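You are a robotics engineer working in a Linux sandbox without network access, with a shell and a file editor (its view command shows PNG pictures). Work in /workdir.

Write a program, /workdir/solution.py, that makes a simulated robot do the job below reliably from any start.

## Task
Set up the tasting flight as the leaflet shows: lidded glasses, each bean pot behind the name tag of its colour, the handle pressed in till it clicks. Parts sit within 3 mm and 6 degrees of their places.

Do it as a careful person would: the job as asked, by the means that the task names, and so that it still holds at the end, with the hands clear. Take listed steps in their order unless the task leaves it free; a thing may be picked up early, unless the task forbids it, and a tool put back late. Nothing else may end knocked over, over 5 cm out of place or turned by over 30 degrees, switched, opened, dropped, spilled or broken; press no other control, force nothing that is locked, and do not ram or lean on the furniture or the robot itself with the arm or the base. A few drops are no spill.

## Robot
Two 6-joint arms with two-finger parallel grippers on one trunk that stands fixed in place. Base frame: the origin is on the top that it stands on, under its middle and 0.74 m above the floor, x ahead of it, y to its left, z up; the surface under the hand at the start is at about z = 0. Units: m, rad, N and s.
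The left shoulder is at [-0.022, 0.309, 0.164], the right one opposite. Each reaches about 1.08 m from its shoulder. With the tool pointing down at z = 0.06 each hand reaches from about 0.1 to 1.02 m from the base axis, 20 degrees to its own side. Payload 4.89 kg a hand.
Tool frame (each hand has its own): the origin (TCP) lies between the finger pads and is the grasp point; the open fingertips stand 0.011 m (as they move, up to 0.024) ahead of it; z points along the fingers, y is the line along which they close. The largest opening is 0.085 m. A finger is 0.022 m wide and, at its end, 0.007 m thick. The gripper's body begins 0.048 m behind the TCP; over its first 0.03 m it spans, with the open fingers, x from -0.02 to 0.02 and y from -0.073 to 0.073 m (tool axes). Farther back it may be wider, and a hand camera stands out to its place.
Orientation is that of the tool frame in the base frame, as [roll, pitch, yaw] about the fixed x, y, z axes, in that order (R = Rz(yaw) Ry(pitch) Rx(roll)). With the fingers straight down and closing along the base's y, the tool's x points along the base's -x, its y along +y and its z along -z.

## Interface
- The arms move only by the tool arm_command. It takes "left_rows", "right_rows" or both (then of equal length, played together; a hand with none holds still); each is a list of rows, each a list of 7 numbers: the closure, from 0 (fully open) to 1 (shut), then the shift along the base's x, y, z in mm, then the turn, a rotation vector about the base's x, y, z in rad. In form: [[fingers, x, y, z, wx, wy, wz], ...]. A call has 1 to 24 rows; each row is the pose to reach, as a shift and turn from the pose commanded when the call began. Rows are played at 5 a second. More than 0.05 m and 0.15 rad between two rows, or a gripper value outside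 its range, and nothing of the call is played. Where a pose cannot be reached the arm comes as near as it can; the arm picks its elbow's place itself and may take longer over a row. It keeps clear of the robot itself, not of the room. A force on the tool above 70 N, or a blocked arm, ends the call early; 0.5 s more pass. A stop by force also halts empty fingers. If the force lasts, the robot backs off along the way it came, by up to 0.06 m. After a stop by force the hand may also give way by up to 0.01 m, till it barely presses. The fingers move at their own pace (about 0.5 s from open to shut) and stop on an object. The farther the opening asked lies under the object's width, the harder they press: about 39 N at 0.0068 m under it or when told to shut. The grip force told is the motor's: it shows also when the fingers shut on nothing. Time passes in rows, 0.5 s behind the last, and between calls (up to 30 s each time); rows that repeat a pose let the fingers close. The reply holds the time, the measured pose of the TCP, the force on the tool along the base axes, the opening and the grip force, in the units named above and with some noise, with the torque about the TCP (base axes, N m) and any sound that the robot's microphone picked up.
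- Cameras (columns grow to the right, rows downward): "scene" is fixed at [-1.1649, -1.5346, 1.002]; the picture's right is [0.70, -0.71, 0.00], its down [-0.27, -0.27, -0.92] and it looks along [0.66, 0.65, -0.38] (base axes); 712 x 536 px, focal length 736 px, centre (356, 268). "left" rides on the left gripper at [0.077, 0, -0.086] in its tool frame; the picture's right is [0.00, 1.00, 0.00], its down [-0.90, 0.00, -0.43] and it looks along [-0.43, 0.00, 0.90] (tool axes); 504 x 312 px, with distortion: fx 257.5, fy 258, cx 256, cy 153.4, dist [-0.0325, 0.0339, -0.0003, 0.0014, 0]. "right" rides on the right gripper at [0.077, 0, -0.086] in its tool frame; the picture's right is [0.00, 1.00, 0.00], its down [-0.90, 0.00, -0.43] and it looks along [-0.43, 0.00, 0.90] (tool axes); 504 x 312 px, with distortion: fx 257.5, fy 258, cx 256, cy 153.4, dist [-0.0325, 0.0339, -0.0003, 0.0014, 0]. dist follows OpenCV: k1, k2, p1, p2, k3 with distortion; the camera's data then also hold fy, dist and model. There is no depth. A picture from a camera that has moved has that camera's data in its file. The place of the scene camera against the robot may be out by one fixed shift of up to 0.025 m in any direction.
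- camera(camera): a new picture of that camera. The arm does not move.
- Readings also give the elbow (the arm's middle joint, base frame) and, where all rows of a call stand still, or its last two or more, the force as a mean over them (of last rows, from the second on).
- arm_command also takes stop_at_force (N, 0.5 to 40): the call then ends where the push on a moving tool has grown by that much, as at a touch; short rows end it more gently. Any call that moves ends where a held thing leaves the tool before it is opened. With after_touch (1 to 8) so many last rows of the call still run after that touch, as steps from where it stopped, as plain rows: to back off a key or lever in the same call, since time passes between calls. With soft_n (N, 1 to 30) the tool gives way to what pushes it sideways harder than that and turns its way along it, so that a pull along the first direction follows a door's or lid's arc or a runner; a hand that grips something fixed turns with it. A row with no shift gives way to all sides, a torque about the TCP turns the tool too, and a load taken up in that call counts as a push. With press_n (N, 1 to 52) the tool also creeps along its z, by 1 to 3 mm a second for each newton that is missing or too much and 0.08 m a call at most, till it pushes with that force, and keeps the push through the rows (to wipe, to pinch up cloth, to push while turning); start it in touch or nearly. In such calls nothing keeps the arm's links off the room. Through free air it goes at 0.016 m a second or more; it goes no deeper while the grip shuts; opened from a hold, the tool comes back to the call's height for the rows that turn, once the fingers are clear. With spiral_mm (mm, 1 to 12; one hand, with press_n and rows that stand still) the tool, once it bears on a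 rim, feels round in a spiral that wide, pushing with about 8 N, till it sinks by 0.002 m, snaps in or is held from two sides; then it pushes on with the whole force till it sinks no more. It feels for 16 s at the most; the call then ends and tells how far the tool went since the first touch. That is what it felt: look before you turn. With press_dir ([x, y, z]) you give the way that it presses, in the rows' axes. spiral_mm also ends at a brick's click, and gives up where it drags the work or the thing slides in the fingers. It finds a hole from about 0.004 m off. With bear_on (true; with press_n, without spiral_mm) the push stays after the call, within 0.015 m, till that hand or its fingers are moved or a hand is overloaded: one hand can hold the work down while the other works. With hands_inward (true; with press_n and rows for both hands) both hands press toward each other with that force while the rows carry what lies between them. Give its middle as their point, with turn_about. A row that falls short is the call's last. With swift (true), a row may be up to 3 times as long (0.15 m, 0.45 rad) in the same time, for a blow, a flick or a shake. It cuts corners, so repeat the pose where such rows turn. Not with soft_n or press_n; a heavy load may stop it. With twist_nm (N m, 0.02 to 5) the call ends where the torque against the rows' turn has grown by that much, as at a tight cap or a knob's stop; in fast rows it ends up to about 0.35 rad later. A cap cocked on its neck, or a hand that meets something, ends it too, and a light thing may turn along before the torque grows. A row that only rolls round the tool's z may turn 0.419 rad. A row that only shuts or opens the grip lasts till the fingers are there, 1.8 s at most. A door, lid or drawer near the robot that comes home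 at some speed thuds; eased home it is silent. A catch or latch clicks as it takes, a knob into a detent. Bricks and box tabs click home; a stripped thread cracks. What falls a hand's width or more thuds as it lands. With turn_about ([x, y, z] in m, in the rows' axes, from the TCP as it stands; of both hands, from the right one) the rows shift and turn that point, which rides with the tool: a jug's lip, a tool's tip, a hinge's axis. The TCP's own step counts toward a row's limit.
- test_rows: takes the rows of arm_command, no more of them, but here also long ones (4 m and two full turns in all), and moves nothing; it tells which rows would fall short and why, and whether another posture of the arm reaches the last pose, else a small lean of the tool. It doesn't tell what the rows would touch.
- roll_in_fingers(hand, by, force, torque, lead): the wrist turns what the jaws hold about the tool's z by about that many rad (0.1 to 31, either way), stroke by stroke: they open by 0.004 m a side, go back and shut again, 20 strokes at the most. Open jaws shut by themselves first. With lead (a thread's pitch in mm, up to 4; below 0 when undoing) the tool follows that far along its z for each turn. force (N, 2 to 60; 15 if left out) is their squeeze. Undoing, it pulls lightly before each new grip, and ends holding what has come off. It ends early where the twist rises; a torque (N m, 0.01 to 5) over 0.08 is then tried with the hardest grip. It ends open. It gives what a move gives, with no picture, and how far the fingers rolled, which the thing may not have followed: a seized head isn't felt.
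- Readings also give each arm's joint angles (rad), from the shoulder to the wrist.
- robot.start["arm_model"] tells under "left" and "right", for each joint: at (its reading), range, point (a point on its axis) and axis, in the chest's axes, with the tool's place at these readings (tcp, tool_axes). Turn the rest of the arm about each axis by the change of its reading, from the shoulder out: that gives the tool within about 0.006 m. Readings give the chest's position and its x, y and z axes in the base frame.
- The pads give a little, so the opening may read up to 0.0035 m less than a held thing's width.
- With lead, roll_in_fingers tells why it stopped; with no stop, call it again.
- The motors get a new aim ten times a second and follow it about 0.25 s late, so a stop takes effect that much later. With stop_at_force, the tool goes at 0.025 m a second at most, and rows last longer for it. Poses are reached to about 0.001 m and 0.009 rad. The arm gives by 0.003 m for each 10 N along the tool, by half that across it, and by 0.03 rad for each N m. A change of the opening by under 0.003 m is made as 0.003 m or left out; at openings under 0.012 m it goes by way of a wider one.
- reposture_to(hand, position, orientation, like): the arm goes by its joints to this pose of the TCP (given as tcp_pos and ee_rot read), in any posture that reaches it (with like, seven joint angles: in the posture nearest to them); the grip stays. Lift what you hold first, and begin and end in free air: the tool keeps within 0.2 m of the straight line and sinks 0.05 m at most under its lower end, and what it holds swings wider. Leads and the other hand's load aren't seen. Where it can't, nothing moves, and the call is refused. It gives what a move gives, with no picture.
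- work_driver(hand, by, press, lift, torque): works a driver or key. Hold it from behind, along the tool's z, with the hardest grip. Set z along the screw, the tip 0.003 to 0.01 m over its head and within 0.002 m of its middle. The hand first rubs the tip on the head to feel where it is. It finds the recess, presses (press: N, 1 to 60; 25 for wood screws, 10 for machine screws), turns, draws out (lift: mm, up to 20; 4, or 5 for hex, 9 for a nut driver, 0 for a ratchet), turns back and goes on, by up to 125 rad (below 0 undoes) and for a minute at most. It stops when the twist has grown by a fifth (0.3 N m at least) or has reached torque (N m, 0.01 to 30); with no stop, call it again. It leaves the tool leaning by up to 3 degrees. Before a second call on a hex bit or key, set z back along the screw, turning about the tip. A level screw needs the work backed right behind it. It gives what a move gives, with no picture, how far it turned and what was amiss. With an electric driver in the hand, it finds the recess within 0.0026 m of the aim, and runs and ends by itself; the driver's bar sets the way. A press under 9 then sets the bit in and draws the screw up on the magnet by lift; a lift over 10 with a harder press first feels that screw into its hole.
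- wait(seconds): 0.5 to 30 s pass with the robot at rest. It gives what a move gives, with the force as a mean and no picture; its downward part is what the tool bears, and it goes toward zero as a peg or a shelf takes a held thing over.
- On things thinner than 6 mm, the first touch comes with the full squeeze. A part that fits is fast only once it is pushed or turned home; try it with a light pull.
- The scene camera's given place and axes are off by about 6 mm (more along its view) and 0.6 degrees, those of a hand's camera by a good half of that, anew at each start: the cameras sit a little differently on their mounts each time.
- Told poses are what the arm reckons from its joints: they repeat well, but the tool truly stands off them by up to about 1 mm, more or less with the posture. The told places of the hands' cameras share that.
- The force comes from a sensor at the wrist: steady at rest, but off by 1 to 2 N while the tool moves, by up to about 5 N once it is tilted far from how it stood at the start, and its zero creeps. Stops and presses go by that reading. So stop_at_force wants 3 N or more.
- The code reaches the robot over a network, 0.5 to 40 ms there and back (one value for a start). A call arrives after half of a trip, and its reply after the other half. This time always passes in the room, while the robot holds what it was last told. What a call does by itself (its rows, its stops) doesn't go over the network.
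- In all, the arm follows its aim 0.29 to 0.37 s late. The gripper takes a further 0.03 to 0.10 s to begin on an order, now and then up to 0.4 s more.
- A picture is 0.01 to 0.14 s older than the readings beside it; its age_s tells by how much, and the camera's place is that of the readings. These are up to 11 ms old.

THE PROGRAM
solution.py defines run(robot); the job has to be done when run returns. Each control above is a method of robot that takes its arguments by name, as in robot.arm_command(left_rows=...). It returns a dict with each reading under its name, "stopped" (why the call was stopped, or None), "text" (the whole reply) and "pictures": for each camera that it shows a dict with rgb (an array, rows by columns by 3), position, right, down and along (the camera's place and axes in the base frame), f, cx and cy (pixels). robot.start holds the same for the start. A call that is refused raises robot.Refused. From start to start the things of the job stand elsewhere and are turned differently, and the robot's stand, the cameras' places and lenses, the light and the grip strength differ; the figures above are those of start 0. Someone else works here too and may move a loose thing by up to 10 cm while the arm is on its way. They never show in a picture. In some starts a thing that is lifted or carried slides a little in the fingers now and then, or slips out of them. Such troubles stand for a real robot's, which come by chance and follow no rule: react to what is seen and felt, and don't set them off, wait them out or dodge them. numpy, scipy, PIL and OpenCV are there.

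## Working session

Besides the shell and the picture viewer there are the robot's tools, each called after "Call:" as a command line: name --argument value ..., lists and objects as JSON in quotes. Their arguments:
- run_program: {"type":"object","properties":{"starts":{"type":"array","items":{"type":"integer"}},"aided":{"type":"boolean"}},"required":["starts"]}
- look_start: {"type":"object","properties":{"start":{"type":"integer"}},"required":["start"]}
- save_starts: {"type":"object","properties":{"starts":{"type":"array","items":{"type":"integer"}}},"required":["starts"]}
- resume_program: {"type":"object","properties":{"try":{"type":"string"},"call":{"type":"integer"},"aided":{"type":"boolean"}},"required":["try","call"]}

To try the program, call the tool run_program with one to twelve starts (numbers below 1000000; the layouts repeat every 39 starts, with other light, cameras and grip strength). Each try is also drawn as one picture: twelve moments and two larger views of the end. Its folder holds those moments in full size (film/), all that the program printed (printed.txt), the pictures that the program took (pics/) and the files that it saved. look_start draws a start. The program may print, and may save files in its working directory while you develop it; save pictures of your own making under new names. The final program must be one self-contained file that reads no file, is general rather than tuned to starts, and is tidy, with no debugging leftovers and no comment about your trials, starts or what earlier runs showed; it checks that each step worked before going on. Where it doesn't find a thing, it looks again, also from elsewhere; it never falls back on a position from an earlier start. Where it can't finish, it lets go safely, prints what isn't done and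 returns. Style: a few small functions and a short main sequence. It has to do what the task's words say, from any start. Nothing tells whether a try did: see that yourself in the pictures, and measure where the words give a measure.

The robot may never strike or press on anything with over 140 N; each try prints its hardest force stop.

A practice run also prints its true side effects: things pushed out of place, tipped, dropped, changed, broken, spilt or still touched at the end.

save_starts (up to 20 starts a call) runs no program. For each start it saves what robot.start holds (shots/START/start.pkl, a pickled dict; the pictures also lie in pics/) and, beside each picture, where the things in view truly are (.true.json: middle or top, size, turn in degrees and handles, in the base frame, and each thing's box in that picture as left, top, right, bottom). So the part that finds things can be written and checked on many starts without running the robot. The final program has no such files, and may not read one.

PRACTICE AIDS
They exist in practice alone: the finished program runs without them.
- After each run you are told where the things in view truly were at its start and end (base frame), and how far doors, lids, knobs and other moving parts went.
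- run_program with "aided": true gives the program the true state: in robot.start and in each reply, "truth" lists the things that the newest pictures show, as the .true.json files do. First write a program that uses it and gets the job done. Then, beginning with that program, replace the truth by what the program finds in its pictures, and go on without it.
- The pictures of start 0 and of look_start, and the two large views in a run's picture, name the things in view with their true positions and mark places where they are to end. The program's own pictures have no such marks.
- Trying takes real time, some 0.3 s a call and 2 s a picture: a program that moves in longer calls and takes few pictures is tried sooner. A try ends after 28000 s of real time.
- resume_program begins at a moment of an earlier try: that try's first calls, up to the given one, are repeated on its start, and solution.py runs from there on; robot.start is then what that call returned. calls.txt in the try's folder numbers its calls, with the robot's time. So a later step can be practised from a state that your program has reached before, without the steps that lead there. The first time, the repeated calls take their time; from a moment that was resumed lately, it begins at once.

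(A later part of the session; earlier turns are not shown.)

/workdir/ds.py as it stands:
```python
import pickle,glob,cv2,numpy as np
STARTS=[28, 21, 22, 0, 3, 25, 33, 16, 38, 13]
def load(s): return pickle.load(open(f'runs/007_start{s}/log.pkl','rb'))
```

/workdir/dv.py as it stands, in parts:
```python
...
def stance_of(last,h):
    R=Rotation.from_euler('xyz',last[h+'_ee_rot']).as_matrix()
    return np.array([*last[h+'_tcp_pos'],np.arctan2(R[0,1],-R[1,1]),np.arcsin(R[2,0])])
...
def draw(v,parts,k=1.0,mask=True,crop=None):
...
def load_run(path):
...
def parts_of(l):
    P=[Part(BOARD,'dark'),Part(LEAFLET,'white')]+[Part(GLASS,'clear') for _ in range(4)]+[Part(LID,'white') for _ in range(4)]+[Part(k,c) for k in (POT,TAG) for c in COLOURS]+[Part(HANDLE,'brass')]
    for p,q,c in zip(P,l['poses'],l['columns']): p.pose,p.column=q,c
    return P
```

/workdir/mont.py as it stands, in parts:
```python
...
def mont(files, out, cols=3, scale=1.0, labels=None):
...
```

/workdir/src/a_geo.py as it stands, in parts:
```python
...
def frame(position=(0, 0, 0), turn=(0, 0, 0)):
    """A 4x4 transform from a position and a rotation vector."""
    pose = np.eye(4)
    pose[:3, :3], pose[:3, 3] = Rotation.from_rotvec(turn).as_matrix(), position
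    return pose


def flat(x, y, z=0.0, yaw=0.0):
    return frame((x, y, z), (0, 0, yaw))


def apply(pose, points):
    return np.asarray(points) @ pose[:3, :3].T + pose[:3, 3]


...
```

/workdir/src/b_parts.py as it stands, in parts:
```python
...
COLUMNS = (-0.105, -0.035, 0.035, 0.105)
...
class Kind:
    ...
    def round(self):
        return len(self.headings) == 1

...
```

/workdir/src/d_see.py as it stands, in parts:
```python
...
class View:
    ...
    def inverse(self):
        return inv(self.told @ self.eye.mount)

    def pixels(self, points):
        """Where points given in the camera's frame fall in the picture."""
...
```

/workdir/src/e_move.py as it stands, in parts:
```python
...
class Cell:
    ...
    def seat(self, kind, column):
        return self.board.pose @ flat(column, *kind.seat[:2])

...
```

View /workdir/start0/pics/000_scene.png

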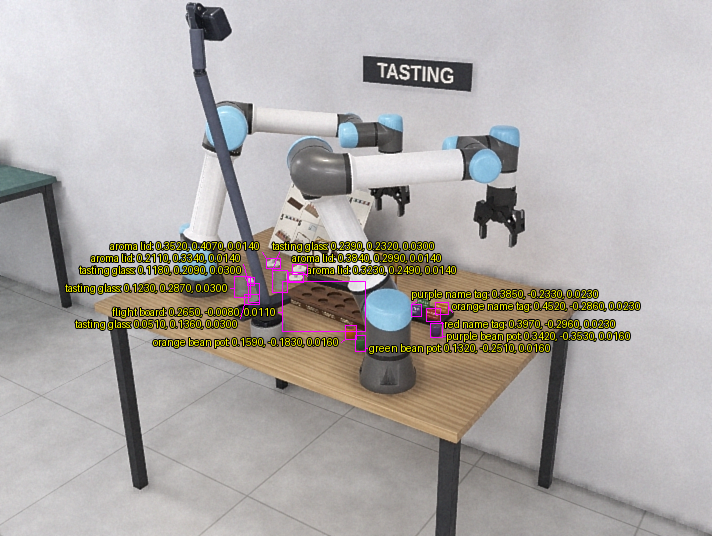

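```bash
cd /workdir && ls runs/010_start4 runs/010_start4/film | head -40; cat runs/010_start4/notes.txt | head -150; cat t15.py lay.py mont.py
```

```text
runs/010_start4:
calls.txt
film
film.png
log.pkl
notes.txt
pics
printed.txt
solution.py

runs/010_start4/film:
00_0s.png
01_29s.png
02_58s.png
03_113s.png
04_145s.png
05_187s.png
06_232s.png
07_292s.png
08_367s.png
09_515s.png
10_637s.png
11_765s.png
[34 p7] calibrated 0.873
[76 p14] calibrated 0.852
[117 p15] confirm glass 0.853 [ 0.1591 -1.0228] 0 [ 0.1363  0.2557  0.1227 -1.834   0.002 ]
[121 p16] confirm glass 0.786 [0.0336 0.6023] 0 [ 0.1372  0.2544  0.046  -1.834   0.002 ]
[124 p16] shut 0.0475 [ 0.217  -0.2288  0.5167] [ 0.0018 -0.0009  0.0036]
[128 p17] load (np.float64(0.91), [0.5, 0.6, -0.2], np.float64(0.001)) (np.float64(0.91), [0.5, 0.7, -0.3], np.float64(0.0)) (np.float64(0.91), [0.5, 0.7, -0.3], np.float64(0.004))
[128 p17] board 0.955 [-0.5305 -0.3687] -0.000772
[132 p18] load (np.float64(0.94), [0.1, -0.2, 0.1], np.float64(0.0)) (np.float64(0.93), [0.1, -0.2, 0.1], np.float64(0.0)) (np.float64(0.93), [0.2, -0.1, 0.1], np.float64(0.005))
[132 p18] board 0.945 [0.0816 0.0108] -0.000349
[136 p18] down True [-0.4482  0.4781  2.4554] [-0.0068 -0.0016  0.0028] [ 0.3612  0.1443  0.0562 -2.2738  0.0009]
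[139 p19] board 0.84 [ 0.1207 -0.075 ] -0.00097
[139 p19] check 0.701 [2.2963 0.6877]
[162 p20] confirm glass 0.914 [ 0.0061 -1.0194] 0 [ 0.3169  0.4613  0.1237 -2.355   0.    ]
[166 p21] confirm glass 0.825 [-0.4694 -0.4371] 0 [ 0.3169  0.4601  0.0455 -2.356   0.    ]
[169 p21] shut 0.0473 [0.5962 0.512  0.1167] [ 0.0025 -0.0003  0.0002]
[178 p22] load (np.float64(0.47), [0.3, 0.7, -0.1], np.float64(0.0)) (np.float64(0.86), [-0.1, -0.8, -6.4], np.float64(0.001)) (np.float64(0.89), [-0.0, -0.9, -5.9], np.float64(0.023))
[178 p22] SLID
[178 p22] board 0.782 [0.1601 0.8542] 0.000943
[182 p23] load (np.float64(0.87), [0.3, 0.0, 0.1], np.float64(0.001)) (np.float64(0.87), [0.3, 0.1, 0.3], np.float64(0.001)) (np.float64(0.89), [0.3, -0.1, 0.4], np.float64(0.017))
[182 p23] board 0.671 [ 0.0136 -0.1861] 0.000168
[186 p23] down True [ 0.1431 -0.479  -1.0241] [-0.0017 -0.0013  0.0034] [0.332  0.0821 0.0619 1.3916 0.0015]
[189 p24] board 0.814 [-0.1842  0.0649] 0.000814
[189 p24] check 0.96 [-0.0498  0.282 ]
[193 p25] confirm glass 0.963 [-0.293  -0.4115] 0 [0.3402 0.3348 0.123  3.14   0.004 ]
[197 p26] confirm glass 0.833 [0.015  0.0169] 0 [ 0.3392  0.3345  0.0459  3.138  -0.005 ]
[200 p26] shut 0.048 [0.2066 0.1051 0.6167] [ 0.0016 -0.002  -0.0004]
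[208 p27] load (np.float64(0.92), [-0.1, -0.4, -0.4], np.float64(0.002)) (np.float64(0.92), [-0.1, -0.5, -0.6], np.float64(0.001)) (np.float64(0.94), [-0.1, -0.7, -0.4], np.float64(0.016))
[208 p27] board 0.926 [ 0.1914 -0.0672] -0.000595
[212 p28] load (np.float64(0.91), [-0.1, 0.2, 0.2], np.float64(0.001)) (np.float64(0.91), [-0.1, 0.2, 0.3], np.float64(0.001)) (np.float64(0.93), [-0.1, 0.1, 0.4], np.float64(0.012))
[212 p28] board 0.915 [-0.2911  0.076 ] 0.00216
[216 p28] down True [-0.1757  0.0711  2.1935] [ 0.008  -0.0018  0.0011] [0.3025 0.0189 0.0564 1.3939 0.0028]
[219 p29] board 0.866 [ 0.1481 -0.1983] -0.00214
[219 p29] check 0.707 [-1.1351 -1.928 ]
[246 p30] confirm glass 0.91 [-0.5006 -0.1574] 0 [ 0.1833  0.354   0.1257 -0.7848 -0.297 ]
[250 p31] confirm glass 0.815 [-0.3761  0.308 ] 0 [ 0.1822  0.3537  0.0478 -0.7855 -0.306 ]
[253 p31] shut 0.0475 [ 0.3749 -0.0801  0.23  ] [-0.0026 -0.0031  0.0003]
[258 p32] load (np.float64(0.7), [0.2, 0.0, 0.3], np.float64(0.001)) (np.float64(0.7), [0.2, -0.1, 0.4], np.float64(0.001)) (np.float64(0.77), [0.8, 0.6, 0.1], np.float64(0.043))
[258 p32] board 0.967 [-0.0998 -0.6514] 8.9e-05
[262 p33] load (np.float64(0.86), [-0.2, 0.0, -0.0], np.float64(0.001)) (np.float64(0.86), [-0.2, 0.0, -0.1], np.float64(0.001)) (np.float64(0.9), [0.2, 0.5, -0.2], np.float64(0.03))
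[262 p33] board 0.886 [0.0101 0.086 ] -0.000705
[266 p33] down True [0.4956 0.5146 0.2078] [-0.0046  0.0032  0.0028] [ 0.2695 -0.0484  0.0579 -2.274  -0.2986]
[269 p34] board 0.873 [ 0.0025 -0.0057] -0.000376
[269 p34] check 0.864 [-0.1158 -0.2942]
[288 p35] confirm lid 0.981 [-0.4234 -0.5873] 0 [ 0.5133  0.419   0.1176 -2.883   0.002 ]
[292 p36] confirm lid 0.937 [-0.1521 -0.0031] 0 [ 0.5124  0.4173  0.0404 -2.875   0.002 ]
[295 p36] shut 0.0156 [ 0.7833 -0.2208  0.2351] [ 0.0003 -0.0072 -0.0022]
[301 p37] load (np.float64(0.88), [-0.3, -0.0, 0.1], np.float64(0.0)) (np.float64(0.9), [-0.7, 0.2, 1.2], np.float64(0.0)) (np.float64(0.91), [-0.9, 0.3, 1.1], np.float64(0.015))
[301 p37] board 0.844 [0.0007 0.7587] 0.00258
[304 p38] load (np.float64(0.85), [-0.2, 0.1, 0.1], np.float64(0.0)) (np.float64(0.86), [-0.5, 0.2, 0.9], np.float64(0.0)) (np.float64(0.85), [-0.5, 0.2, 0.8], np.float64(0.003))
[304 p38] board 0.878 [-0.245  -0.0804] -0.000777
[307 p38] down True [0.1594 0.1373 2.4689] [-0.0043 -0.0054  0.0014] [ 0.3628  0.1452  0.103   2.7016 -0.0003]
[310 p39] board 0.831 [0.2817 0.1125] 0.000362
[310 p39] check 0.926 [ 2.7922 -0.4472]
[315 p40] confirm lid 0.983 [-0.3876 -1.1744] 0 [ 0.4454  0.443   0.1179 -2.618   0.002 ]
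[319 p41] confirm lid 0.968 [-0.2481 -0.0353] 0 [ 0.4443  0.4429  0.0404 -2.618   0.002 ]
[322 p41] shut 0.0156 [-0.5171 -0.0576 -0.4649] [ 0.0039 -0.0035 -0.    ]
[332 p42] load (np.float64(0.89), [0.2, 1.0, 0.0], np.float64(0.0)) (np.float64(0.89), [0.3, 1.1, 0.4], np.float64(0.0)) (np.float64(0.91), [0.1, 0.9, 0.2], np.float64(0.011))
[332 p42] board 0.782 [0.0648 0.0959] -0.00158
[334 p43] load (np.float64(0.88), [0.4, 0.0, 0.1], np.float64(0.0)) (np.float64(0.9), [0.5, 0.2, 0.4], np.float64(0.0)) (np.float64(0.9), [0.5, 0.2, 0.4], np.float64(0.003))
[334 p43] board 0.739 [ 0.3472 -0.0514] -7.54e-05
[338 p43] down True [ 0.0593 -0.2856 -0.0308] [-0.0007  0.0008 -0.0035] [ 0.3321  0.0817  0.1024  1.1295 -0.    ]
[341 p44] board 0.792 [-0.4481 -0.2232] -0.00162
[341 p44] check 0.962 [-0.0366 -0.3891]
[348 p45] confirm lid 0.977 [-0.3177 -0.4681] 0 [ 0.4279  0.3094  0.1183  2.882  -0.003 ]
[352 p46] confirm lid 0.959 [-0.0912  0.087 ] 0 [ 0.4278  0.3089  0.0401  2.882  -0.003 ]
[355 p46] shut 0.0161 [-0.0602 -0.5338  0.6351] [-0.0002  0.0052 -0.0048]
[365 p47] load (np.float64(0.89), [0.2, 0.4, 0.0], np.float64(0.0)) (np.float64(0.89), [0.3, 0.7, 0.8], np.float64(0.0)) (np.float64(0.93), [0.2, 0.5, -0.2], np.float64(0.012))
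[365 p47] board 0.921 [0.264  0.0304] -0.00112
[367 p48] load (np.float64(0.82), [0.0, -0.4, 0.0], np.float64(0.0)) (np.float64(0.83), [0.1, -0.3, 0.3], np.float64(0.0)) (np.float64(0.84), [-0.4, -1.2, 1.3], np.float64(0.093))
[367 p48] board 0.916 [-0.2442 -0.2235] -0.00131
[371 p48] down True [-0.6628 -0.7682  1.1718] [ 0.0001  0.0004 -0.0015] [0.3018 0.0185 0.1035 1.1255 0.0001]
[374 p49] board 0.841 [-0.007 -0.   ] 0.00217
[374 p49] check 0.928 [-1.431 -1.753]
[380 p50] confirm lid 0.983 [-0.7243 -0.2957] 0 [ 0.4968  0.2756  0.1181  1.836  -0.    ]
[384 p51] confirm lid 0.954 [0.1836 0.2615] 0 [ 0.4958  0.2767  0.0397  1.836  -0.002 ]
[386 p51] shut 0.0161 [ 0.0991  0.3969 -0.3649] [-0.0003  0.0088 -0.0056]
[394 p52] load (np.float64(0.87), [0.1, 0.3, 0.0], np.float64(0.0)) (np.float64(0.88), [0.2, 0.4, 0.3], np.float64(0.0)) (np.float64(0.89), [0.0, 0.1, 0.8], np.float64(0.035))
[394 p52] board 0.774 [0.3057 0.2841] 0.00296
[396 p53] load (np.float64(0.82), [-0.1, 0.4, 0.0], np.float64(0.0)) (np.float64(0.84), [0.0, 0.6, 0.6], np.float64(0.0)) (np.float64(0.85), [-0.0, 0.5, 0.7], np.float64(0.003))
[396 p53] board 0.754 [-0.1525  0.3883] -4.13e-06
[400 p53] down True [-0.6419  0.3157 -0.0264] [-0.0007 -0.0015  0.0024] [ 0.2727 -0.0444  0.1025  1.1306 -0.    ]
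[403 p54] board 0.78 [ 0.3603 -0.4691] -0.00519
[403 p54] check 0.962 [-0.2058  0.1603]
[406 p55] confirm red pot 0.824 [ 0.0515 -0.4552] 0 [ 0.2594 -0.1898  0.1181  2.094  -0.002 ]
[410 p56] confirm red pot 0.676 [-0.4139  0.7076] 0 [ 0.2607 -0.19    0.0409  2.094  -0.004 ]
[413 p56] shut 0.0312 [0.6513 0.1536 0.184 ] [-0.0026  0.0084  0.0006]
[419 p57] load (np.float64(0.61), [-0.9, 0.3, -0.1], np.float64(0.0)) (np.float64(0.61), [-1.6, 0.7, 0.6], np.float64(0.001)) (np.float64(0.71), [0.0, -0.0, 0.2], np.float64(0.052))
[419 p57] board 0.848 [-0.6184  0.0234] 0.00497
[423 p58] load (np.float64(0.62), [-0.7, 0.1, -0.1], np.float64(0.0)) (np.float64(0.66), [0.5, -0.4, -2.1], np.float64(0.0)) (np.float64(0.75), [0.1, -0.1, 2.6], np.float64(0.091))
[423 p58] SLID
[423 p58] board 0.849 [-0.0894  0.0208] 0.000632
[427 p58] down True [0.411  0.2691 3.9396] [-0.0027 -0.0021  0.0003] [0.3168 0.1668 0.0491 2.7018 0.0911]
[433 p58] spiral it sank and bears again, or is held from [-1.189  -1.3309  4.0396] [0.1, -0.7, 1.2]
[436 p59] board 0.75 [-0.0312 -0.6695] 0.000836
[436 p59] check 0.738 [-0.9178 -0.1095]
[440 p60] confirm orange pot 0.783 [0.5723 0.2107] 0 [ 0.1827 -0.1569  0.1202  1.8379 -0.145 ]
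[444 p61] confirm orange pot 0.7 [ 0.8558 -0.7218] 0 [ 0.1831 -0.1573  0.0419  1.8308 -0.155 ]
[447 p61] shut 0.0319 [0.5772 0.4067 0.1054] [ 0.0009 -0.0034 -0.0031]
[453 p62] load (np.float64(0.75), [-0.1, 0.0, -0.2], np.float64(0.001)) (np.float64(0.72), [1.9, -1.0, -2.1], np.float64(0.0)) (np.float64(0.81), [2.2, -1.0, -1.5], np.float64(0.063))
[453 p62] board 0.821 [-0.2865  0.3558] -0.00134
[457 p63] load (np.float64(0.62), [-0.7, 0.3, -0.2], np.float64(0.0)) (np.float64(0.66), [7.9, -4.1, -11.2], np.float64(0.0)) (np.float64(0.74), [4.0, -2.3, -2.7], np.float64(0.079))
[457 p63] SLID
[457 p63] board 0.844 [ 0.1009 -0.1553] 0.000613
[460 p63] down True [0.44   0.3456 5.2367] [ 0.0012  0.0039 -0.002 ] [ 0.2798  0.1067  0.0565  2.7019 -0.0701]
[470 p63] spiral it sank and bears again, or is held from [ 3.84   -1.9544 -1.7633] [0.0, -0.1, 0.4]
[473 p64] board 0.815 [-0.2519  0.3308] 0.00015
[473 p64] check 0.719 [-0.7336  0.4642]
[478 p65] confirm purple pot 0.805 [0.6038 1.1315] 0 [ 0.232  -0.2719  0.12    2.0962 -0.15  ]
[482 p66] confirm purple pot 0.74 [-0.135   0.0161] 0 [ 0.2328 -0.271   0.0424  2.0962 -0.15  ]
[485 p66] shut 0.0317 [-0.2265  0.7609 -0.3946] [ 0.0008 -0.0014 -0.0052]
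[490 p67] load (np.float64(0.67), [-0.1, -0.2, 0.1], np.float64(0.0)) (np.float64(0.68), [-0.5, -0.0, 0.6], np.float64(0.0)) (np.float64(0.77), [-0.5, 0.1, 1.3], np.float64(0.048))
[490 p67] board 0.806 [ 0.1138 -0.33  ] -5.75e-05
[494 p68] load (np.float64(0.61), [-1.3, 0.7, -0.4], np.float64(0.001)) (np.float64(0.67), [3.0, -2.3, -6.2], np.float64(0.0)) (np.float64(0.75), [-1.9, 1.2, 4.1], np.float64(0.082))
[494 p68] SLID
[494 p68] board 0.806 [-0.1268  0.3069] 0.000898
[498 p68] down True [-0.7054 -0.3169  6.0609] [-0.0011 -0.001  -0.0049] [ 0.2546  0.0408  0.0483  2.7029 -0.0686]
[515 p68] spiral  [-6.8054  1.3831  4.2609] [5.5, -0.8, 7.7]
[519 p69] board 0.832 [-2.9947  0.5106] -0.00984
[519 p69] check 0.867 [-0.3415 -0.2509]
[524 p70] confirm green pot 0.738 [0.1541 0.0134] 0 [ 0.0862 -0.1082  0.1181  1.049   0.004 ]
[528 p71] confirm green pot 0.502 [0.5647 0.0623] 0 [ 0.0862 -0.1083  0.0409  1.051   0.002 ]
[528 p71] TROUBLE green pot the green pot is not where it was
[545 p75] confirm green pot 0.805 [-0.4274 -0.1854] 0 [ 0.0866 -0.1084  0.1192  2.88    0.005 ]
[549 p76] confirm green pot 0.662 [ 0.4361 -0.0828] 0 [ 0.0863 -0.1083  0.0403  2.881  -0.001 ]
[552 p76] shut 0.0312 [-0.2031 -0.0719 -0.116 ] [ 0.0022 -0.0058  0.0022]
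[556 p77] load (np.float64(0.61), [-1.9, 0.2, -0.2], np.float64(0.0)) (np.float64(0.65), [-0.2, -0.0, -2.2], np.float64(0.0)) (np.float64(0.73), [-0.3, -0.1, -0.7], np.float64(0.051))
[556 p77] board 0.843 [ 0.0633 -0.1116] -0.000147
[561 p78] load (np.float64(0.59), [-0.4, 0.2, -0.0], np.float64(0.0)) (np.float64(0.61), [1.1, -0.1, -2.2], np.float64(0.0)) (np.float64(0.78), [1.9, -0.5, -0.7], np.float64(0.055))
[561 p78] SLID
[561 p78] board 0.842 [0.0268 0.0824] -0.000442
[564 p78] down True [-0.1417  0.0697  2.377 ] [-0.0022 -0.0031  0.0008] [ 0.2211 -0.0206  0.0523  2.9543  0.0555]
[568 p79] board 0.82 [0.1009 0.1647] 0.000643
[568 p79] check 0.828 [-0.215   0.3435]
[588 p80] confirm red tag 0.863 [ 0.3999 -0.9442] -0.00691 [ 0.3248 -0.2681  0.1291 -1.744  -0.002 ]
[592 p81] confirm red tag 0.909 [-0.1313 -0.0109] 0.00247 [ 0.3251 -0.2692  0.0505 -1.754   0.005 ]
[595 p81] shut 0.0041 [-0.1959 -0.5551 -0.8595] [ 0.0019 -0.0009  0.0052]
[601 p82] load (np.float64(0.6), [-0.3, -0.4, -0.0], np.float64(0.0)) (np.float64(0.74), [0.6, 1.9, -19.0], np.float64(0.0)) (np.float64(0.74), [-0.4, -0.3, -24.3], np.float64(0.058))
[601 p82] SLID
[601 p82] board 0.775 [-0.1477 -1.1989] -0.00204
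[605 p83] load (np.float64(0.74), [0.1, 0.0, 0.0], np.float64(0.0)) (np.float64(0.74), [-0.2, -0.7, 11.5], np.float64(0.0)) (np.float64(0.74), [-0.5, -1.3, 10.9], np.float64(0.098))
[605 p83] board 0.706 [-0.2277  0.2339] -0.00285
[609 p83] down False [-0.7387  0.0346 -1.6166] [-0.0056 -0.0046  0.0042] [ 0.2772  0.1811  0.0735 -2.0242 -0.    ]
[612 p84] board 0.779 [ 0.3116 -0.1371] 0.00281
[612 p84] check 0.86 [-1.1118 -2.0211]
[617 p85] confirm orange tag 0.929 [-0.7258 -0.452 ] 0.0113 [ 0.3811 -0.2794  0.1282 -1.764  -0.002 ]
[621 p86] confirm orange tag 0.984 [0.1885 0.6489] -0.00621 [ 0.3796 -0.2796  0.0508 -1.756   0.002 ]
[624 p86] shut 0.0041 [0.0968 0.5478 0.4405] [-0.0037  0.0023  0.0034]
[630 p87] load (np.float64(0.68), [0.2, 1.0, 0.0], np.float64(0.0)) (np.float64(0.8), [2.4, 5.7, -10.6], np.float64(0.0)) (np.float64(0.78), [2.7, 6.2, -11.6], np.float64(0.028))
[630 p87] board 0.759 [0.0143 0.2902] -0.000135
[635 p88] load (np.float64(0.72), [0.3, 0.5, -0.0], np.float64(0.0)) (np.float64(0.87), [2.3, 4.4, -17.2], np.float64(0.0)) (np.float64(0.86), [2.0, 3.8, -17.3], np.float64(0.039))
from dv import *
import sys
run=sys.argv[1]
for s in sys.argv[2:]:
    D=pickle.load(open(f'runs/{run}_start{s}/log.pkl','rb')); L=D['log']; out=[]
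    for i,l in enumerate(L):
        if l['load'] is None or not l['truth'] or L[i-1]['load'] is not None: continue
        p=parts_of(l)[l['load']]; h=l['hand']
        tool=frame(l['last'][h+'_tcp_pos'],Rotation.from_euler('xyz',l['last'][h+'_ee_rot']).as_rotvec())
        c=apply(tool@l['grip'],[0,0,p.kind.size[2]/2]); T=[t for t in l['truth'] if p.kind.name in t['name']]
        if not T: out.append(f'{p.kind.name[0]}?'); continue
        t=min(T,key=lambda t:norm(t['centre']-c)); d=(t['centre']-c)*1000; dt=tool[:3,:3].T@d
        out.append(f"{p.kind.name[0]}"+(f"[p{i} x{dt[0]:.0f} y{dt[1]:.0f} z{dt[2]:.0f} tilt{stance_of(l['last'],h)[4]:.2f}]" if norm(d)>1.9 else ''))
    print(s,' '.join(out))
    C=D['calls']
    for j,(n,k,r) in enumerate(C):
        if 'left the tool' in str(r['stopped']):
            h=[x for x in k if x.endswith('rows')][0][:-5]
            for n2,k2,r2 in C[j-2:j+1]: print('    ',n2,r2['time'],len(k2[h+'_rows']),r2[h+'_tcp_pos'],r2[h+'_grip_width'],str(r2['stopped'])[:30],r2.get('heard'))
print(L[20]['truth'][1])
import json,numpy as np,cv2
from mont import mont
def truth(s):
    T={}
    for c in ['scene','left','right']:
        for t in json.load(open(f'shots/{s%39}/pics/000_{c}.true.json'))['things']:
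            T.setdefault((t['name'],tuple(t['centre'])),t)
    return list(T.values())
if __name__=='__main__':
    ims=[];G=[];P=[]
    for s in range(39):
        im=np.full((190,300,3),235,np.uint8); k=230
        px=lambda p:(int(150-p[1]*k),int(175-p[0]*k))
        for y in (.42,-.42): cv2.circle(im,px((.06,y)),int(.075*k),(90,90,90),-1);cv2.circle(im,px((.06,y)),int(.2*k),(190,190,190),1)
        cv2.circle(im,px((0,0)),int(.05*k),(90,90,90),-1)
        for t in truth(s):
            c=np.array(t['centre'][:2]);a=np.radians(t['yaw']);n=t['name']
            col={'red':(0,0,255),'orange':(0,140,255),'purple':(200,0,150),'green':(0,160,0),'tasting':(255,150,0),'aroma':(120,120,120)}.get(n.split()[0],(20,50,100))
            R=np.array([[np.cos(a),-np.sin(a)],[np.sin(a),np.cos(a)]])
            if 'glass' in n or 'lid' in n or 'pot' in n: cv2.circle(im,px(c),int(t['size'][0]/2*k),col,-1)
            else:
                q=[px(c+R@(np.array(t['size'][:2])/2*e)) for e in [(1,1),(1,-1),(-1,-1),(-1,1)]]
                cv2.polylines(im,[np.array(q)],True,col,1)
                if 'board' in n: cv2.line(im,px(c+R@[-.12,-.054]),px(c+R@[.12,-.054]),(0,0,0),2)
            if 'glass' in n: G.append((np.hypot(c[0]-.06,c[1]-.42),np.hypot(*c),s,*c))
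            if 'pot' in n or 'tag' in n: P.append((np.hypot(c[0]-.06,c[1]+.42),np.hypot(*c),s,*c))
        ims.append(im)
    mont(ims,'v/a.png',6,1)
    np.set_printoptions(suppress=True,precision=3)
    G=np.array(G);P=np.array(P)
    print(G[np.argsort(G[:,0])][:8]);print(G[np.argsort(G[:,1])][:4]);print(P[np.argsort(P[:,0])][:8]);print(P[np.argsort(P[:,1])][:6])
import sys, numpy as np, cv2
def mont(files, out, cols=3, scale=1.0, labels=None):
    ims=[cv2.imread(f) if isinstance(f,str) else f for f in files]
    ims=[cv2.resize(i,None,fx=scale,fy=scale,interpolation=cv2.INTER_CUBIC if scale>1 else cv2.INTER_AREA) for i in ims]
    h=max(i.shape[0] for i in ims); w=max(i.shape[1] for i in ims)
    rows=(len(ims)+cols-1)//cols
    M=np.zeros((rows*h,cols*w,3),np.uint8)
    for k,i in enumerate(ims):
        y,x=k//cols*h,k%cols*w
        M[y:y+i.shape[0],x:x+i.shape[1]]=i
        l=labels[k] if labels else (files[k][-28:] if isinstance(files[k],str) else str(k))
        cv2.putText(M,l,(x+3,y+14),0,0.45,(0,0,0),3);cv2.putText(M,l,(x+3,y+14),0,0.45,(0,255,255),1)
    cv2.imwrite(out,M)
if __name__=='__main__':
    mont(sys.argv[4:],sys.argv[1],int(sys.argv[2]),float(sys.argv[3]))
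```

```bash
cd /workdir && cat > t19.py <<'E'
from dv import *
import sys
run=sys.argv[1]
for s in sys.argv[2:]:
    D=pickle.load(open(f'runs/{run}_start{s}/log.pkl','rb')); L=D['log']
    print('==',s)
    for i,l in enumerate(L):
        if not l['truth'] or i==0: continue
        new=[k for k,(a,b) in enumerate(zip(l['columns'],L[i-1]['columns'])) if a is not None and b is None]
        for k in new:
            p=parts_of(l)[k]; c=apply(p.pose,[0,0,p.kind.size[2]/2]); T=[t for t in l['truth'] if p.kind.name in t['name']]
            B=[t for t in l['truth'] if 'board' in t['name']]
            if not T or not B: print(i,p,'?'); continue
            t=min(T,key=lambda t:norm(t['centre']-c)); b=flat(*B[0]['centre'][:2],0,np.radians(B[0]['yaw']))
            print(i,p,(apply(inv(b),t['centre'])*1000).round(1),t.get('tilt'),end=' | ')
    print()
E
python3 t19.py 010 4 7 11 | fold -w 220; sed -n 150,200p runs/010_start4/notes.txt | cut -c1-220
```

```text
== 4
18 glass [-104.6   37.3   43. ] 4 | 23 glass [-34.4  35.8  42. ] 0 | 28 glass [36.3 35.7 43. ] 4 | 33 glass [106.1  35.1  42. ] 0 | 38 lid [-105.4   39.1   80. ] 4 | 43 lid [-33.5  36.3  79. ] 0 | 48 lid [38.6 35.6 80. ]
 4 | 53 lid [106.1  35.1  79. ] 0 | 58 red pot [-104.8  -19.1   29. ] 0 | 63 orange pot [-35.8 -17.8  29. ] 0 | 68 purple pot [ 35.6 -18.2  29. ] 0 | 78 green pot [104.9 -16.7  29. ] 0 | 83 red tag [-107.   -54.4   35. ]
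 17 | 88 orange tag [-35.  -53.8  36. ] 18 | 93 purple tag [ 33.9 -53.6  30. ] 0 | 98 green tag [ 34.3 -54.5  30. ] 0 | 
== 7
20 glass [-104.6   36.2   42. ] 0 | 25 glass [-33.6  36.4  42. ] 0 | 30 glass [35.4 36.6 42. ] 0 | 35 glass [105.4  35.8  42. ] 0 | 40 lid [-104.7   37.2   79. ] 0 | 45 lid [-34.6  36.4  79. ] 0 | 50 lid [35.4 35.6 79. ]
 0 | 55 lid [105.4  35.8  79. ] 0 | 60 red pot [-104.7  -16.8   29. ] 0 | 65 orange pot [-35.7 -15.6  34. ] 46 | 70 purple pot [ 34.3 -18.4  29. ] 0 | 75 green pot [104.3 -18.2  29. ] 0 | 80 red tag [-106.1  -52.9   30. 
] 0 | 85 orange tag [-35.1 -52.6  30. ] 0 | 90 purple tag [ 34.9 -53.4  30. ] 0 | 95 green tag [ 34.9 -53.4  30. ] 0 | 
== 11
18 glass [-104.4   36.1   42. ] 0 | 23 glass [-34.5  35.3  42. ] 0 | 28 glass [34.9 35.5 42. ] 0 | 33 glass [104.4  35.6  42. ] 0 | 38 lid [-105.3   35.7   79. ] 0 | 43 lid [-34.9  36.2  79. ] 0 | 48 lid [34.9 35.5 79. ]
 0 | 53 lid [105.3  36.   79. ] 0 | 58 red pot [-105.1  -18.5   29. ] 0 | 63 orange pot [-34.7 -18.   29. ] 0 | 68 purple pot [ 35.1 -18.8  29. ] 0 | 73 green pot [105.1 -17.3  29. ] 0 | 78 red tag [-104.7  -55.3   30. ]
 0 | 83 orange tag [-34.7 -53.8  30. ] 2 | 88 purple tag [ 35.1 -54.6  30. ] 0 | 93 green tag [ 35.1 -54.6  30. ] 0 | 
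[635 p88] load (np.float64(0.72), [0.3, 0.5, -0.0], np.float64(0.0)) (np.float64(0.87), [2.3, 4.4, -17.2], np.float64(0.0)) (np.float64(0.86), [2.0, 3.8, -17.3], np.float64(0.039))
[635 p88] SLID
[635 p88] board 0.631 [-0.0737 -0.2911] -0.00208
[640 p88] down False [-0.0497 -0.2207 -3.2823] [-0.0029  0.0032 -0.0015] [ 0.2454  0.1154  0.073  -2.0236  0.    ]
[643 p89] board 0.75 [0.3816 0.0275] 0.00164
[643 p89] check 0.898 [-1.5921 -3.2198]
[648 p90] confirm purple tag 0.955 [-0.7892 -1.3413] -0.0155 [ 0.3369 -0.2049  0.1288 -1.737  -0.003 ]
[652 p91] confirm purple tag 0.954 [ 0.155  -0.1872] 0.00025 [ 0.3365 -0.207   0.0504 -1.754   0.002 ]
[654 p91] shut 0.0041 [ 0.2233 -0.4293  0.1405] [ 0.004   0.005  -0.0024]
[660 p92] load (np.float64(0.76), [0.1, -0.1, -0.0], np.float64(0.0)) (np.float64(0.77), [0.6, 1.0, -1.1], np.float64(0.0)) (np.float64(0.77), [0.6, 0.9, -0.6], np.float64(0.02))
[660 p92] board 0.81 [-0.1484  0.3887] 0.00389
[664 p93] load (np.float64(0.78), [-0.3, 0.2, -0.0], np.float64(0.0)) (np.float64(0.81), [-0.0, 0.6, -13.1], np.float64(0.0)) (np.float64(0.82), [-0.1, 0.5, -6.8], np.float64(0.0))
[664 p93] board 0.646 [0.1158 0.1967] -0.0021
[667 p93] down True [ 0.1618 -0.6197 10.2812] [0.0047 0.0051 0.0011] [ 0.2175  0.0573  0.0555 -2.0201  0.0001]
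[686 p93] spiral  [-3.6382  1.2803  0.0812] [-3.3, -2.4, 9.5]
[690 p94] board 0.694 [-2.8645  1.5677] -0.00661
[690 p94] check 0.954 [-0.2419 -0.6679]
[694 p95] confirm green tag 0.949 [-0.4108 -0.8127] 0.0136 [ 0.3922 -0.2154  0.1285 -1.759   0.002 ]
[698 p96] confirm green tag 0.967 [ 0.075  -0.0209] -0.00876 [ 0.3912 -0.2171  0.0507 -1.752   0.004 ]
[701 p96] shut 0.0041 [-0.2121 -0.356  -0.5595] [0.0091 0.     0.0037]
[707 p97] load (np.float64(0.72), [0.1, 0.3, -0.0], np.float64(0.0)) (np.float64(0.74), [0.3, 0.8, -0.8], np.float64(0.0)) (np.float64(0.74), [0.3, 0.8, -0.7], np.float64(0.005))
[707 p97] board 0.762 [0.1418 0.1878] -0.000327
[711 p98] load (np.float64(0.73), [-0.0, 0.0, -0.0], np.float64(0.0)) (np.float64(0.82), [0.7, 1.5, -11.6], np.float64(0.0)) (np.float64(0.81), [0.7, 1.5, -11.8], np.float64(0.015))
[711 p98] board 0.614 [-1.3741  0.0828] 0.00938
[716 p98] down True [0.3033 0.2089 0.1482] [-0.0028 -0.006  -0.0053] [ 0.183  -0.0043  0.0549 -2.0177  0.0001]
[719 p99] board 0.768 [ 1.0769 -0.0169] -0.00826
[719 p99] check 0.94 [-0.6621 -0.9435]
[722 p100] confirm handle 0.691 [0.1139 0.2501] -0.00113 [ 0.4469  0.0475  0.2433 -1.749   0.007 ]
[726 p101] confirm handle 0.572 [0.6116 0.1616] -0.00794 [ 0.4466  0.0472  0.1651 -1.749   0.    ]
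[729 p101] shut 0.0216 [-0.2773 -0.4266  0.8197] [ 0.0066 -0.0028  0.0023]
[732 p102] load (np.float64(0.5), [-0.4, 0.1, -0.2], np.float64(0.001)) (np.float64(0.64), [0.4, 1.4, -6.8], np.float64(0.0)) (np.float64(0.65), [-1.9, -3.3, -8.1], np.float64(0.036))
[732 p102] board 0.731 [-0.6675 -0.4869] 0.00736
[737 p103] load (np.float64(0.53), [-0.4, 0.4, -0.3], np.float64(0.001)) (np.float64(0.66), [0.2, 1.4, -6.0], np.float64(0.001)) (np.float64(0.68), [-1.3, -1.7, -6.8], np.float64(0.025))
[737 p103] board 0.728 [ 0.1762 -0.0956] -0.0022
[741 p103] down True [-0.1724  0.0611  3.1964] [ 0.0034 -0.0045 -0.0002] [ 0.3101  0.051   0.1641 -2.0208  0.    ]
[758 p103] spiral  [-0.6724  0.4611  2.7964] [4.7, -1.1, 4.4]
[761 p103] pressed True [ -0.4724   0.2611 -30.1036] [5.1, -1.3, 9.7] , -0.3549, 0.581]
right joints allow a turn about the tool's z of: [3.316, -2.793]
chest position: [0.0, 0.0, 0.1639]
chest axes: [[1.0, 0.0, 0.0001], [0.0, 1.0, 0.0], [-0.0001, 0.0, 1.0]]
heard: snap
[765 p103] TROUBLE handle the right hand did not arrive: it is held up
```

```bash
cd /workdir && cat > t20.py <<'E'
from dv import *
import sys,glob
for path in sorted(glob.glob('runs/010_*')):
    D=pickle.load(open(path+'/log.pkl','rb')); L=D['log']; C=D['calls']
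    for j,(n,k,r) in enumerate(C):
        if k.get('stop_at_force')==5:
            h=[x for x in k if x.endswith('rows')][0][:-5]; l=L[n-1]
            if l['load'] is None or not l['truth']: continue
            p=parts_of(l)[l['load']]
            tool0=frame(l['last'][h+'_tcp_pos'],Rotation.from_euler('xyz',l['last'][h+'_ee_rot']).as_rotvec())
            tool=frame(r[h+'_tcp_pos'],Rotation.from_euler('xyz',r[h+'_ee_rot']).as_rotvec())
            c=apply(tool0@l['grip'],[0,0,p.kind.size[2]/2]); T=[t for t in l['truth'] if p.kind.name in t['name']]; B=[t for t in l['truth'] if 'board' in t['name']]
            if not T or not B: continue
            t=min(T,key=lambda t:norm(t['centre']-c)); b=flat(*B[0]['centre'][:2],0,np.radians(B[0]['yaw']))
            foot=np.array(t['centre'])-[0,0,p.kind.size[2]/2]
            f=apply(inv(b)@tool@inv(tool0),foot); col=min(COLUMNS+(0,),key=lambda x:abs(x-f[0]))
            e=(f-[col,*p.kind.seat[:2]])*1000
            nx=C[j+1][1]
            print(path[-7:],n,p.kind.name.ljust(6),e.round(1),'tilt',t.get('tilt'),np.degrees(np.arccos((tool@inv(tool0))[2,2])).round(1),'F',r[h+'_ft_force'],'stop' if r['stopped'] else '','spiral' if 'spiral_mm' in nx else '')
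E
python3 t20.py | sort -k3,3 -s
```

```text
start10 18 glass  [0.8 0.9 2.9] tilt 0 0.1 F [0.7, -0.9, 0.7] stop 
start10 25 glass  [ 0.8 -0.1  3. ] tilt 1 0.7 F [0.3, 0.8, -0.5] stop spiral
start10 30 glass  [ 0.2 -0.6 -0. ] tilt 0 0.5 F [-0.5, 1.4, 0.1] stop 
start10 35 glass  [0.2 0.7 0.1] tilt 1 0.5 F [0.4, 0.0, 0.9] stop 
start11 18 glass  [-0.4  0.5  2.7] tilt 0 0.7 F [0.1, -0.6, 0.1] stop 
start11 23 glass  [0.6 0.3 3.1] tilt 1 0.1 F [0.3, -1.0, 0.3] stop 
start11 28 glass  [-0.2 -0.1  0.2] tilt 0 0.6 F [-0.3, -0.2, 1.2] stop 
start11 33 glass  [-0.8 -0.1  2.5] tilt 0 0.2 F [0.2, 0.2, 0.7] stop 
_start2 18 glass  [-0.1 -0.5 -0. ] tilt 0 0.1 F [-0.8, 1.1, 1.1] stop 
_start2 23 glass  [ 0.7 -0.2 -0.2] tilt 0 0.1 F [0.7, -0.4, 0.7] stop 
_start2 28 glass  [-0.3  0.2  0.3] tilt 0 0.1 F [-0.9, -0.3, 1.7] stop 
_start4 18 glass  [ 1.4 -0.2  3.1] tilt 0 0.8 F [-0.7, 0.4, -0.8] stop 
_start4 23 glass  [ 0.3 -0.3 -0.4] tilt 0 0.1 F [0.2, -0.7, 1.0] stop 
_start4 28 glass  [-0.2 -1.1  2.7] tilt 0 0.8 F [-0.4, -0.2, 0.0] stop 
_start4 33 glass  [ 1.  -0.4  0.1] tilt 0 0.6 F [0.1, 0.2, -0.8] stop 
_start6 28 glass  [ 1.   0.8 -0.6] tilt 0 0.2 F [-0.7, 0.0, 0.5] stop 
_start6 33 glass  [2.  0.3 2.8] tilt 0 0.6 F [-0.2, 0.2, 1.1] stop spiral
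_start6 38 glass  [0.2 0.3 3.4] tilt 1 0.1 F [-0.6, 0.5, 0.8] stop 
_start6 43 glass  [0.5 0.6 2.7] tilt 0 0.0 F [0.0, -0.7, 1.6] stop spiral
_start7 20 glass  [-0.7 -0.1 11.5] tilt 1 0.3 F [-0.3, 0.1, -0.4]  
_start7 25 glass  [1.  0.4 0.1] tilt 0 0.4 F [-0.6, 0.3, 0.6] stop 
_start7 30 glass  [0.2 0.1 0.3] tilt 1 0.1 F [0.2, 0.3, 0.5] stop 
_start7 35 glass  [ 0.5  0.  -0.6] tilt 0 0.6 F [-0.3, 0.1, 0.6] stop 
_start8 18 glass  [-0.4  0.6 -0.5] tilt 0 0.5 F [0.1, 0.2, 0.6] stop 
_start8 23 glass  [ 0.8 -0.1  0.5] tilt 0 0.5 F [0.5, 0.2, 0.5] stop 
_start8 28 glass  [-0.2  0.   0.2] tilt 1 0.0 F [0.6, -0.2, 0.6] stop 
_start8 37 glass  [ 0.1 -0.4  2.3] tilt 0 0.1 F [1.6, 0.0, -0.1] stop 
start10 40 lid    [-0.  -1.6  0.2] tilt 1 0.5 F [0.3, -0.1, 0.7] stop 
start10 45 lid    [-0.5 -0.7  0.1] tilt 1 0.0 F [0.4, -0.8, 1.8] stop 
start10 50 lid    [ 0.3 -0.2  0.5] tilt 0 0.1 F [0.4, -0.8, 1.0] stop 
start10 55 lid    [-0.3  0.4  0. ] tilt 1 0.8 F [-0.1, -0.2, 0.7] stop 
start11 38 lid    [ 0.1 -0.3  0.5] tilt 0 0.0 F [0.4, -0.1, 1.3] stop 
start11 43 lid    [0.5 0.4 0.1] tilt 0 0.1 F [0.1, -1.0, 0.5] stop 
start11 48 lid    [-0.7 -0.7  0.1] tilt 0 0.1 F [-0.1, -0.6, 1.1] stop 
start11 53 lid    [-0.2  0.4 -0.5] tilt 1 0.7 F [-0.5, -0.6, 1.4] stop 
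_start2 46 lid    [-0.  -2.1 -0.3] tilt 0 0.1 F [-0.3, -0.2, 1.3] stop 
_start2 51 lid    [-0.6 -0.4 -0.2] tilt 0 0.0 F [0.5, -0.1, 1.3] stop 
_start2 56 lid    [-0.1  0.4 -0.3] tilt 1 0.4 F [-0.2, 0.3, 1.2] stop 
_start2 61 lid    [-0.6  0.7 -3.4] tilt 0 0.6 F [0.1, -0.5, 0.3]  
_start4 38 lid    [0.9 1.1 2.3] tilt 1 0.5 F [0.0, 0.5, 0.1] stop 
_start4 43 lid    [0.8 0.6 0.3] tilt 0 0.4 F [0.4, 0.0, 0.7] stop 
_start4 48 lid    [ 2.  -0.6  1.4] tilt 0 0.1 F [0.3, -1.0, 0.3] stop 
_start4 53 lid    [ 0.9 -0.8  0.3] tilt 0 0.1 F [0.2, -0.3, 0.8] stop 
_start6 48 lid    [0.3 0.3 0.6] tilt 0 0.1 F [0.1, -0.2, 0.9] stop 
_start6 53 lid    [ 0.1 -0.3  0.5] tilt 0 0.1 F [-0.2, -1.0, 1.2] stop 
_start6 58 lid    [-0.4  0.3  0.1] tilt 0 0.5 F [0.0, -0.9, 0.6] stop 
_start6 63 lid    [-0.4  0.5  0.2] tilt 0 0.3 F [0.1, -0.7, 0.9] stop 
_start7 40 lid    [ 0.6  0.2 -0.4] tilt 0 0.5 F [-0.3, 0.0, 0.7] stop 
_start7 45 lid    [0.3 0.3 0.1] tilt 0 0.3 F [-0.1, 0.0, 0.6] stop 
_start7 50 lid    [ 0.4 -0.5  0.3] tilt 0 0.1 F [0.2, -0.1, 1.2] stop 
_start7 55 lid    [ 0.4  0.  -0.2] tilt 0 0.5 F [0.1, -0.4, 1.1] stop 
_start8 42 lid    [-0.2 -0.1  0.2] tilt 0 0.4 F [0.6, -0.4, 0.6] stop 
_start8 47 lid    [1.1 0.1 0.7] tilt 1 0.8 F [0.1, -0.3, 0.9] stop 
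_start8 52 lid    [ 1.1 -1.3  0.5] tilt 1 0.8 F [0.3, -0.6, 1.2] stop 
_start8 57 lid    [ 0.5 -2.1  0.2] tilt 0 0.1 F [0.6, 0.2, 1.0] stop 
start10 60 pot    [ 0.5 -0.6  1.3] tilt 0 3.0 F [0.7, -0.2, 0.7] stop spiral
start10 65 pot    [ 0.4 -0.6  0.1] tilt 1 0.5 F [0.4, 0.5, 0.6] stop 
start10 70 pot    [-0.   0.2  1.1] tilt 0 3.9 F [0.0, 0.4, 1.1] stop spiral
start10 90 pot    [0.2 1.  1.3] tilt 1 4.9 F [-0.4, -0.3, 0.3] stop spiral
start11 58 pot    [ 0.5 -1.7  8.3] tilt 0 1.5 F [-0.2, -0.1, 1.1] stop spiral
start11 63 pot    [ 0.2 -0.1 -0. ] tilt 1 0.1 F [0.8, 0.1, 0.8] stop 
start11 68 pot    [ 0.  -1.  -0.3] tilt 0 0.5 F [0.4, -0.4, 0.8] stop 
start11 73 pot    [ 0.3 -0.4  0.5] tilt 0 0.5 F [1.4, -0.2, 0.6] stop 
_start2 66 pot    [ 0.4 -2.3 -0.2] tilt 0 0.1 F [-0.9, 0.0, 0.8] stop 
_start2 71 pot    [ 0.1 -3.8  8.4] tilt 0 0.1 F [-0.2, 0.2, 0.6] stop spiral
_start2 73 pot    [-0.1 -4.   8.8] tilt 0 0.1 F [0.0, 0.0, 1.3] stop spiral
_start2 75 pot    [ 0.1 -4.5  9. ] tilt 0 0.5 F [-0.3, 0.2, 1.0] stop spiral
_start4 58 pot    [0.5 1.1 1.3] tilt 1 4.9 F [-0.3, 0.1, 0.9] stop spiral
_start4 63 pot    [-1.1 -4.2  8.7] tilt 0 4.7 F [0.4, -0.4, 0.4] stop spiral
_start4 68 pot    [0.5 0.9 2.2] tilt 0 4.5 F [-0.4, 0.3, -0.5] stop spiral
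_start4 78 pot    [-0.6  0.7  1.1] tilt 1 2.9 F [-0.3, -0.3, 0.5] stop 
_start6 68 pot    [-0.1 -0.8  1.4] tilt 0 5.8 F [-1.0, -0.3, 0.7] stop spiral
_start7 60 pot    [-0.1  0.7  0.8] tilt 1 3.3 F [-0.3, 0.4, 1.0] stop spiral
_start7 65 pot    [-0.5 -7.9  9.3] tilt 1 0.5 F [0.4, -0.8, 0.8] stop 
_start7 70 pot    [-0.9 -5.   8.8] tilt 0 0.4 F [0.3, -0.8, 0.6] stop 
_start7 75 pot    [-0.8 -0.2  0.8] tilt 0 2.7 F [0.1, 0.9, 0.1] stop 
_start8 62 pot    [-0.3  0.1  0.2] tilt 0 0.6 F [0.3, 0.1, 0.6] stop 
_start8 67 pot    [ 0.5  0.1 -0.3] tilt 0 0.0 F [0.2, -0.6, 0.5] stop 
_start8 72 pot    [ 0.1 -1.1  7.3] tilt 3 0.4 F [0.0, 0.1, 0.3] stop spiral
start11 78 tag    [-0.4 -0.8 -0.1] tilt 0 0.0 F [-0.5, -0.3, 1.0] stop 
start11 83 tag    [ 0.9 -0.2 10.8] tilt 0 0.5 F [-0.7, -2.3, 1.0] stop spiral
start11 88 tag    [-0.2  0.   0.2] tilt 0 0.7 F [0.2, 0.1, 1.4] stop 
start11 93 tag    [  0.7  -0.8 -20.7] tilt 0 0.4 F [0.1, 0.0, 1.4] stop 
_start4 83 tag    [ 2.5  0.1 11.7] tilt 1 0.5 F [0.3, 0.1, 3.4]  
_start4 88 tag    [ 5.4  0.1 14.5] tilt 0 0.0 F [0.2, 0.0, 0.4]  
_start4 93 tag    [-0.5  0.3 10.7] tilt 0 0.6 F [-0.3, -0.5, 0.2] stop spiral
_start4 98 tag    [ -0.1   0.4 -20.2] tilt 0 0.5 F [0.2, 0.3, 1.5] stop 
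_start7 80 tag    [-0.8  1.3 -0.1] tilt 0 0.1 F [0.2, 0.4, 0.8] stop 
_start7 85 tag    [-1.2  1.2 10.3] tilt 0 0.5 F [0.0, 0.4, -0.1] stop spiral
_start7 90 tag    [-0.8  0.9 -0.1] tilt 0 0.1 F [-0.3, 0.5, 1.0] stop 
_start7 95 tag    [ -0.6   1.3 -21. ] tilt 0 0.3 F [-0.2, 0.3, 0.7] stop 
```

```bash
cd /workdir && cat > t21.py <<'E'
from dv import *
V=load_run('runs/010_start2')
ims=[]
for i in range(29,43):
    v=V[i]; c=np.array([0.231,0.429,0.024]); u=v.pixels(apply(v.inverse(),c))
    if not(0<u[0]<504 and 0<u[1]<312): continue
    ims.append(draw(v,[],3,False,(c,150))); print(i,v.hand,u, stance_of(v.l['last'],v.hand))
mont(ims,'v/a.png',4,1)
E
python3 t21.py; python3 t15.py 010 2 4 6 7 8 10 11 | cut -c1-250
```

```text
29 right [150.4879 116.8797] [ 0.1855  0.3655  0.1256 -0.7789 -0.298 ]
30 right [106.0027 199.2662] [ 0.1844  0.3652  0.0481 -0.7879 -0.3   ]
32 right [239.3057 265.1027] [ 0.1243  0.1968  0.2203 -1.901  -0.003 ]
38 left [254.7746 115.4032] [0.3099 0.4299 0.3004 3.1402 0.401 ]
41 left [456.2521 151.6278] [ 0.2799  0.12    0.3002 -3.1405  0.499 ]
2 g g g l l l l p p
     31 208.1 2 [0.1842, 0.3653, 0.0459] 0.0724 None None
     31 209.8 4 [0.1843, 0.3651, 0.0459] 0.0476 None None
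     31 211.4 6 [0.1845, 0.3651, 0.1263] 0.0088 stopped in row 6 (right hand): None
4 g g[p21 x-1 y-0 z5 tilt0.00] g g l l l l p p p p[p76 x-1 y-0 z3 tilt0.00] t[p81 x-1 y0 z6 tilt-0.00] t[p86 x-2 y0 z-1 tilt-0.01] t t[p96 x-71 y0 z99 tilt0.01] h?
6 g g g g l l l l p
     16 122.3 2 [0.2428, 0.3306, 0.0433] 0.0721 None None
     16 124.0 4 [0.2428, 0.3305, 0.0436] 0.0481 None None
     16 125.7 6 [0.2429, 0.3309, 0.1235] 0.0041 stopped in row 6 (right hand): None
     21 148.1 2 [0.2424, 0.3211, 0.0429] 0.0721 None None
     21 150.0 4 [0.2425, 0.3211, 0.043] 0.0481 None None
     21 151.5 6 [0.2428, 0.3218, 0.1179] 0.0 stopped in row 5 (right hand): None
7 g g g g l l l l p p p p t t t t[p93 x-70 y-1 z99 tilt-0.00] h?
8 g g g g l l l l p p p p
10 g g g g l l l l p p p[p68 x2 y0 z-0 tilt-0.14] p
11 g g[p21 x-0 y0 z3 tilt-0.00] g g l l l l p p p p t t[p81 x-1 y0 z4 tilt0.00] t t[p91 x-69 y1 z100 tilt0.00]
{'name': 'tasting glass', 'centre': [0.188, -0.147, 0.042], 'size': [0.048, 0.048, 0.06], 'yaw': -128.0, 'tilt': 0, 'foot_top_z': [0.012, 0.072]}
```

View /workdir/v/a.png

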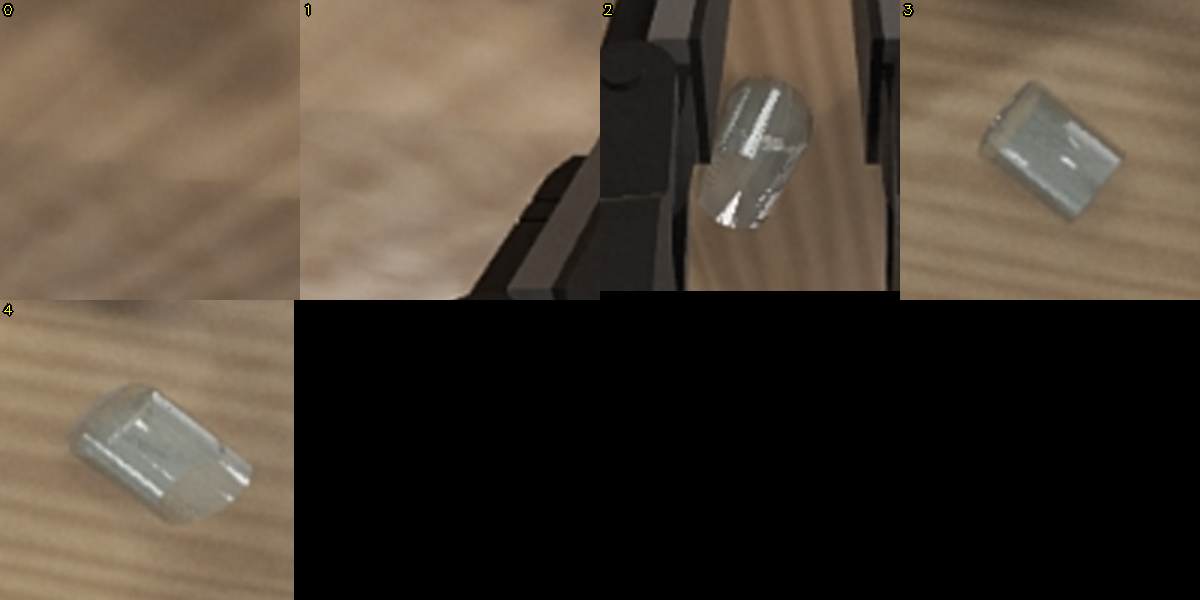

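```bash
cd /workdir && cat > t22.py <<'E'
from dv import *
V=load_run('runs/010_start4')
ims=[]
for i in (56,57,75,76,80,81,82,86,87,101,102,17):
    v=V[i]; p=v.eye.load
    ims.append(draw(v,[p] if p else [],1,False)); print(i,v.hand,p)
mont(ims,'v/a.png',3,1)
E
python3 t22.py
```

```text
56 left red pot
57 left red pot
75 left None
76 left green pot
80 right None
81 right red tag
82 right red tag
86 right orange tag
87 right orange tag
101 right handle
102 right handle
17 right glass
```

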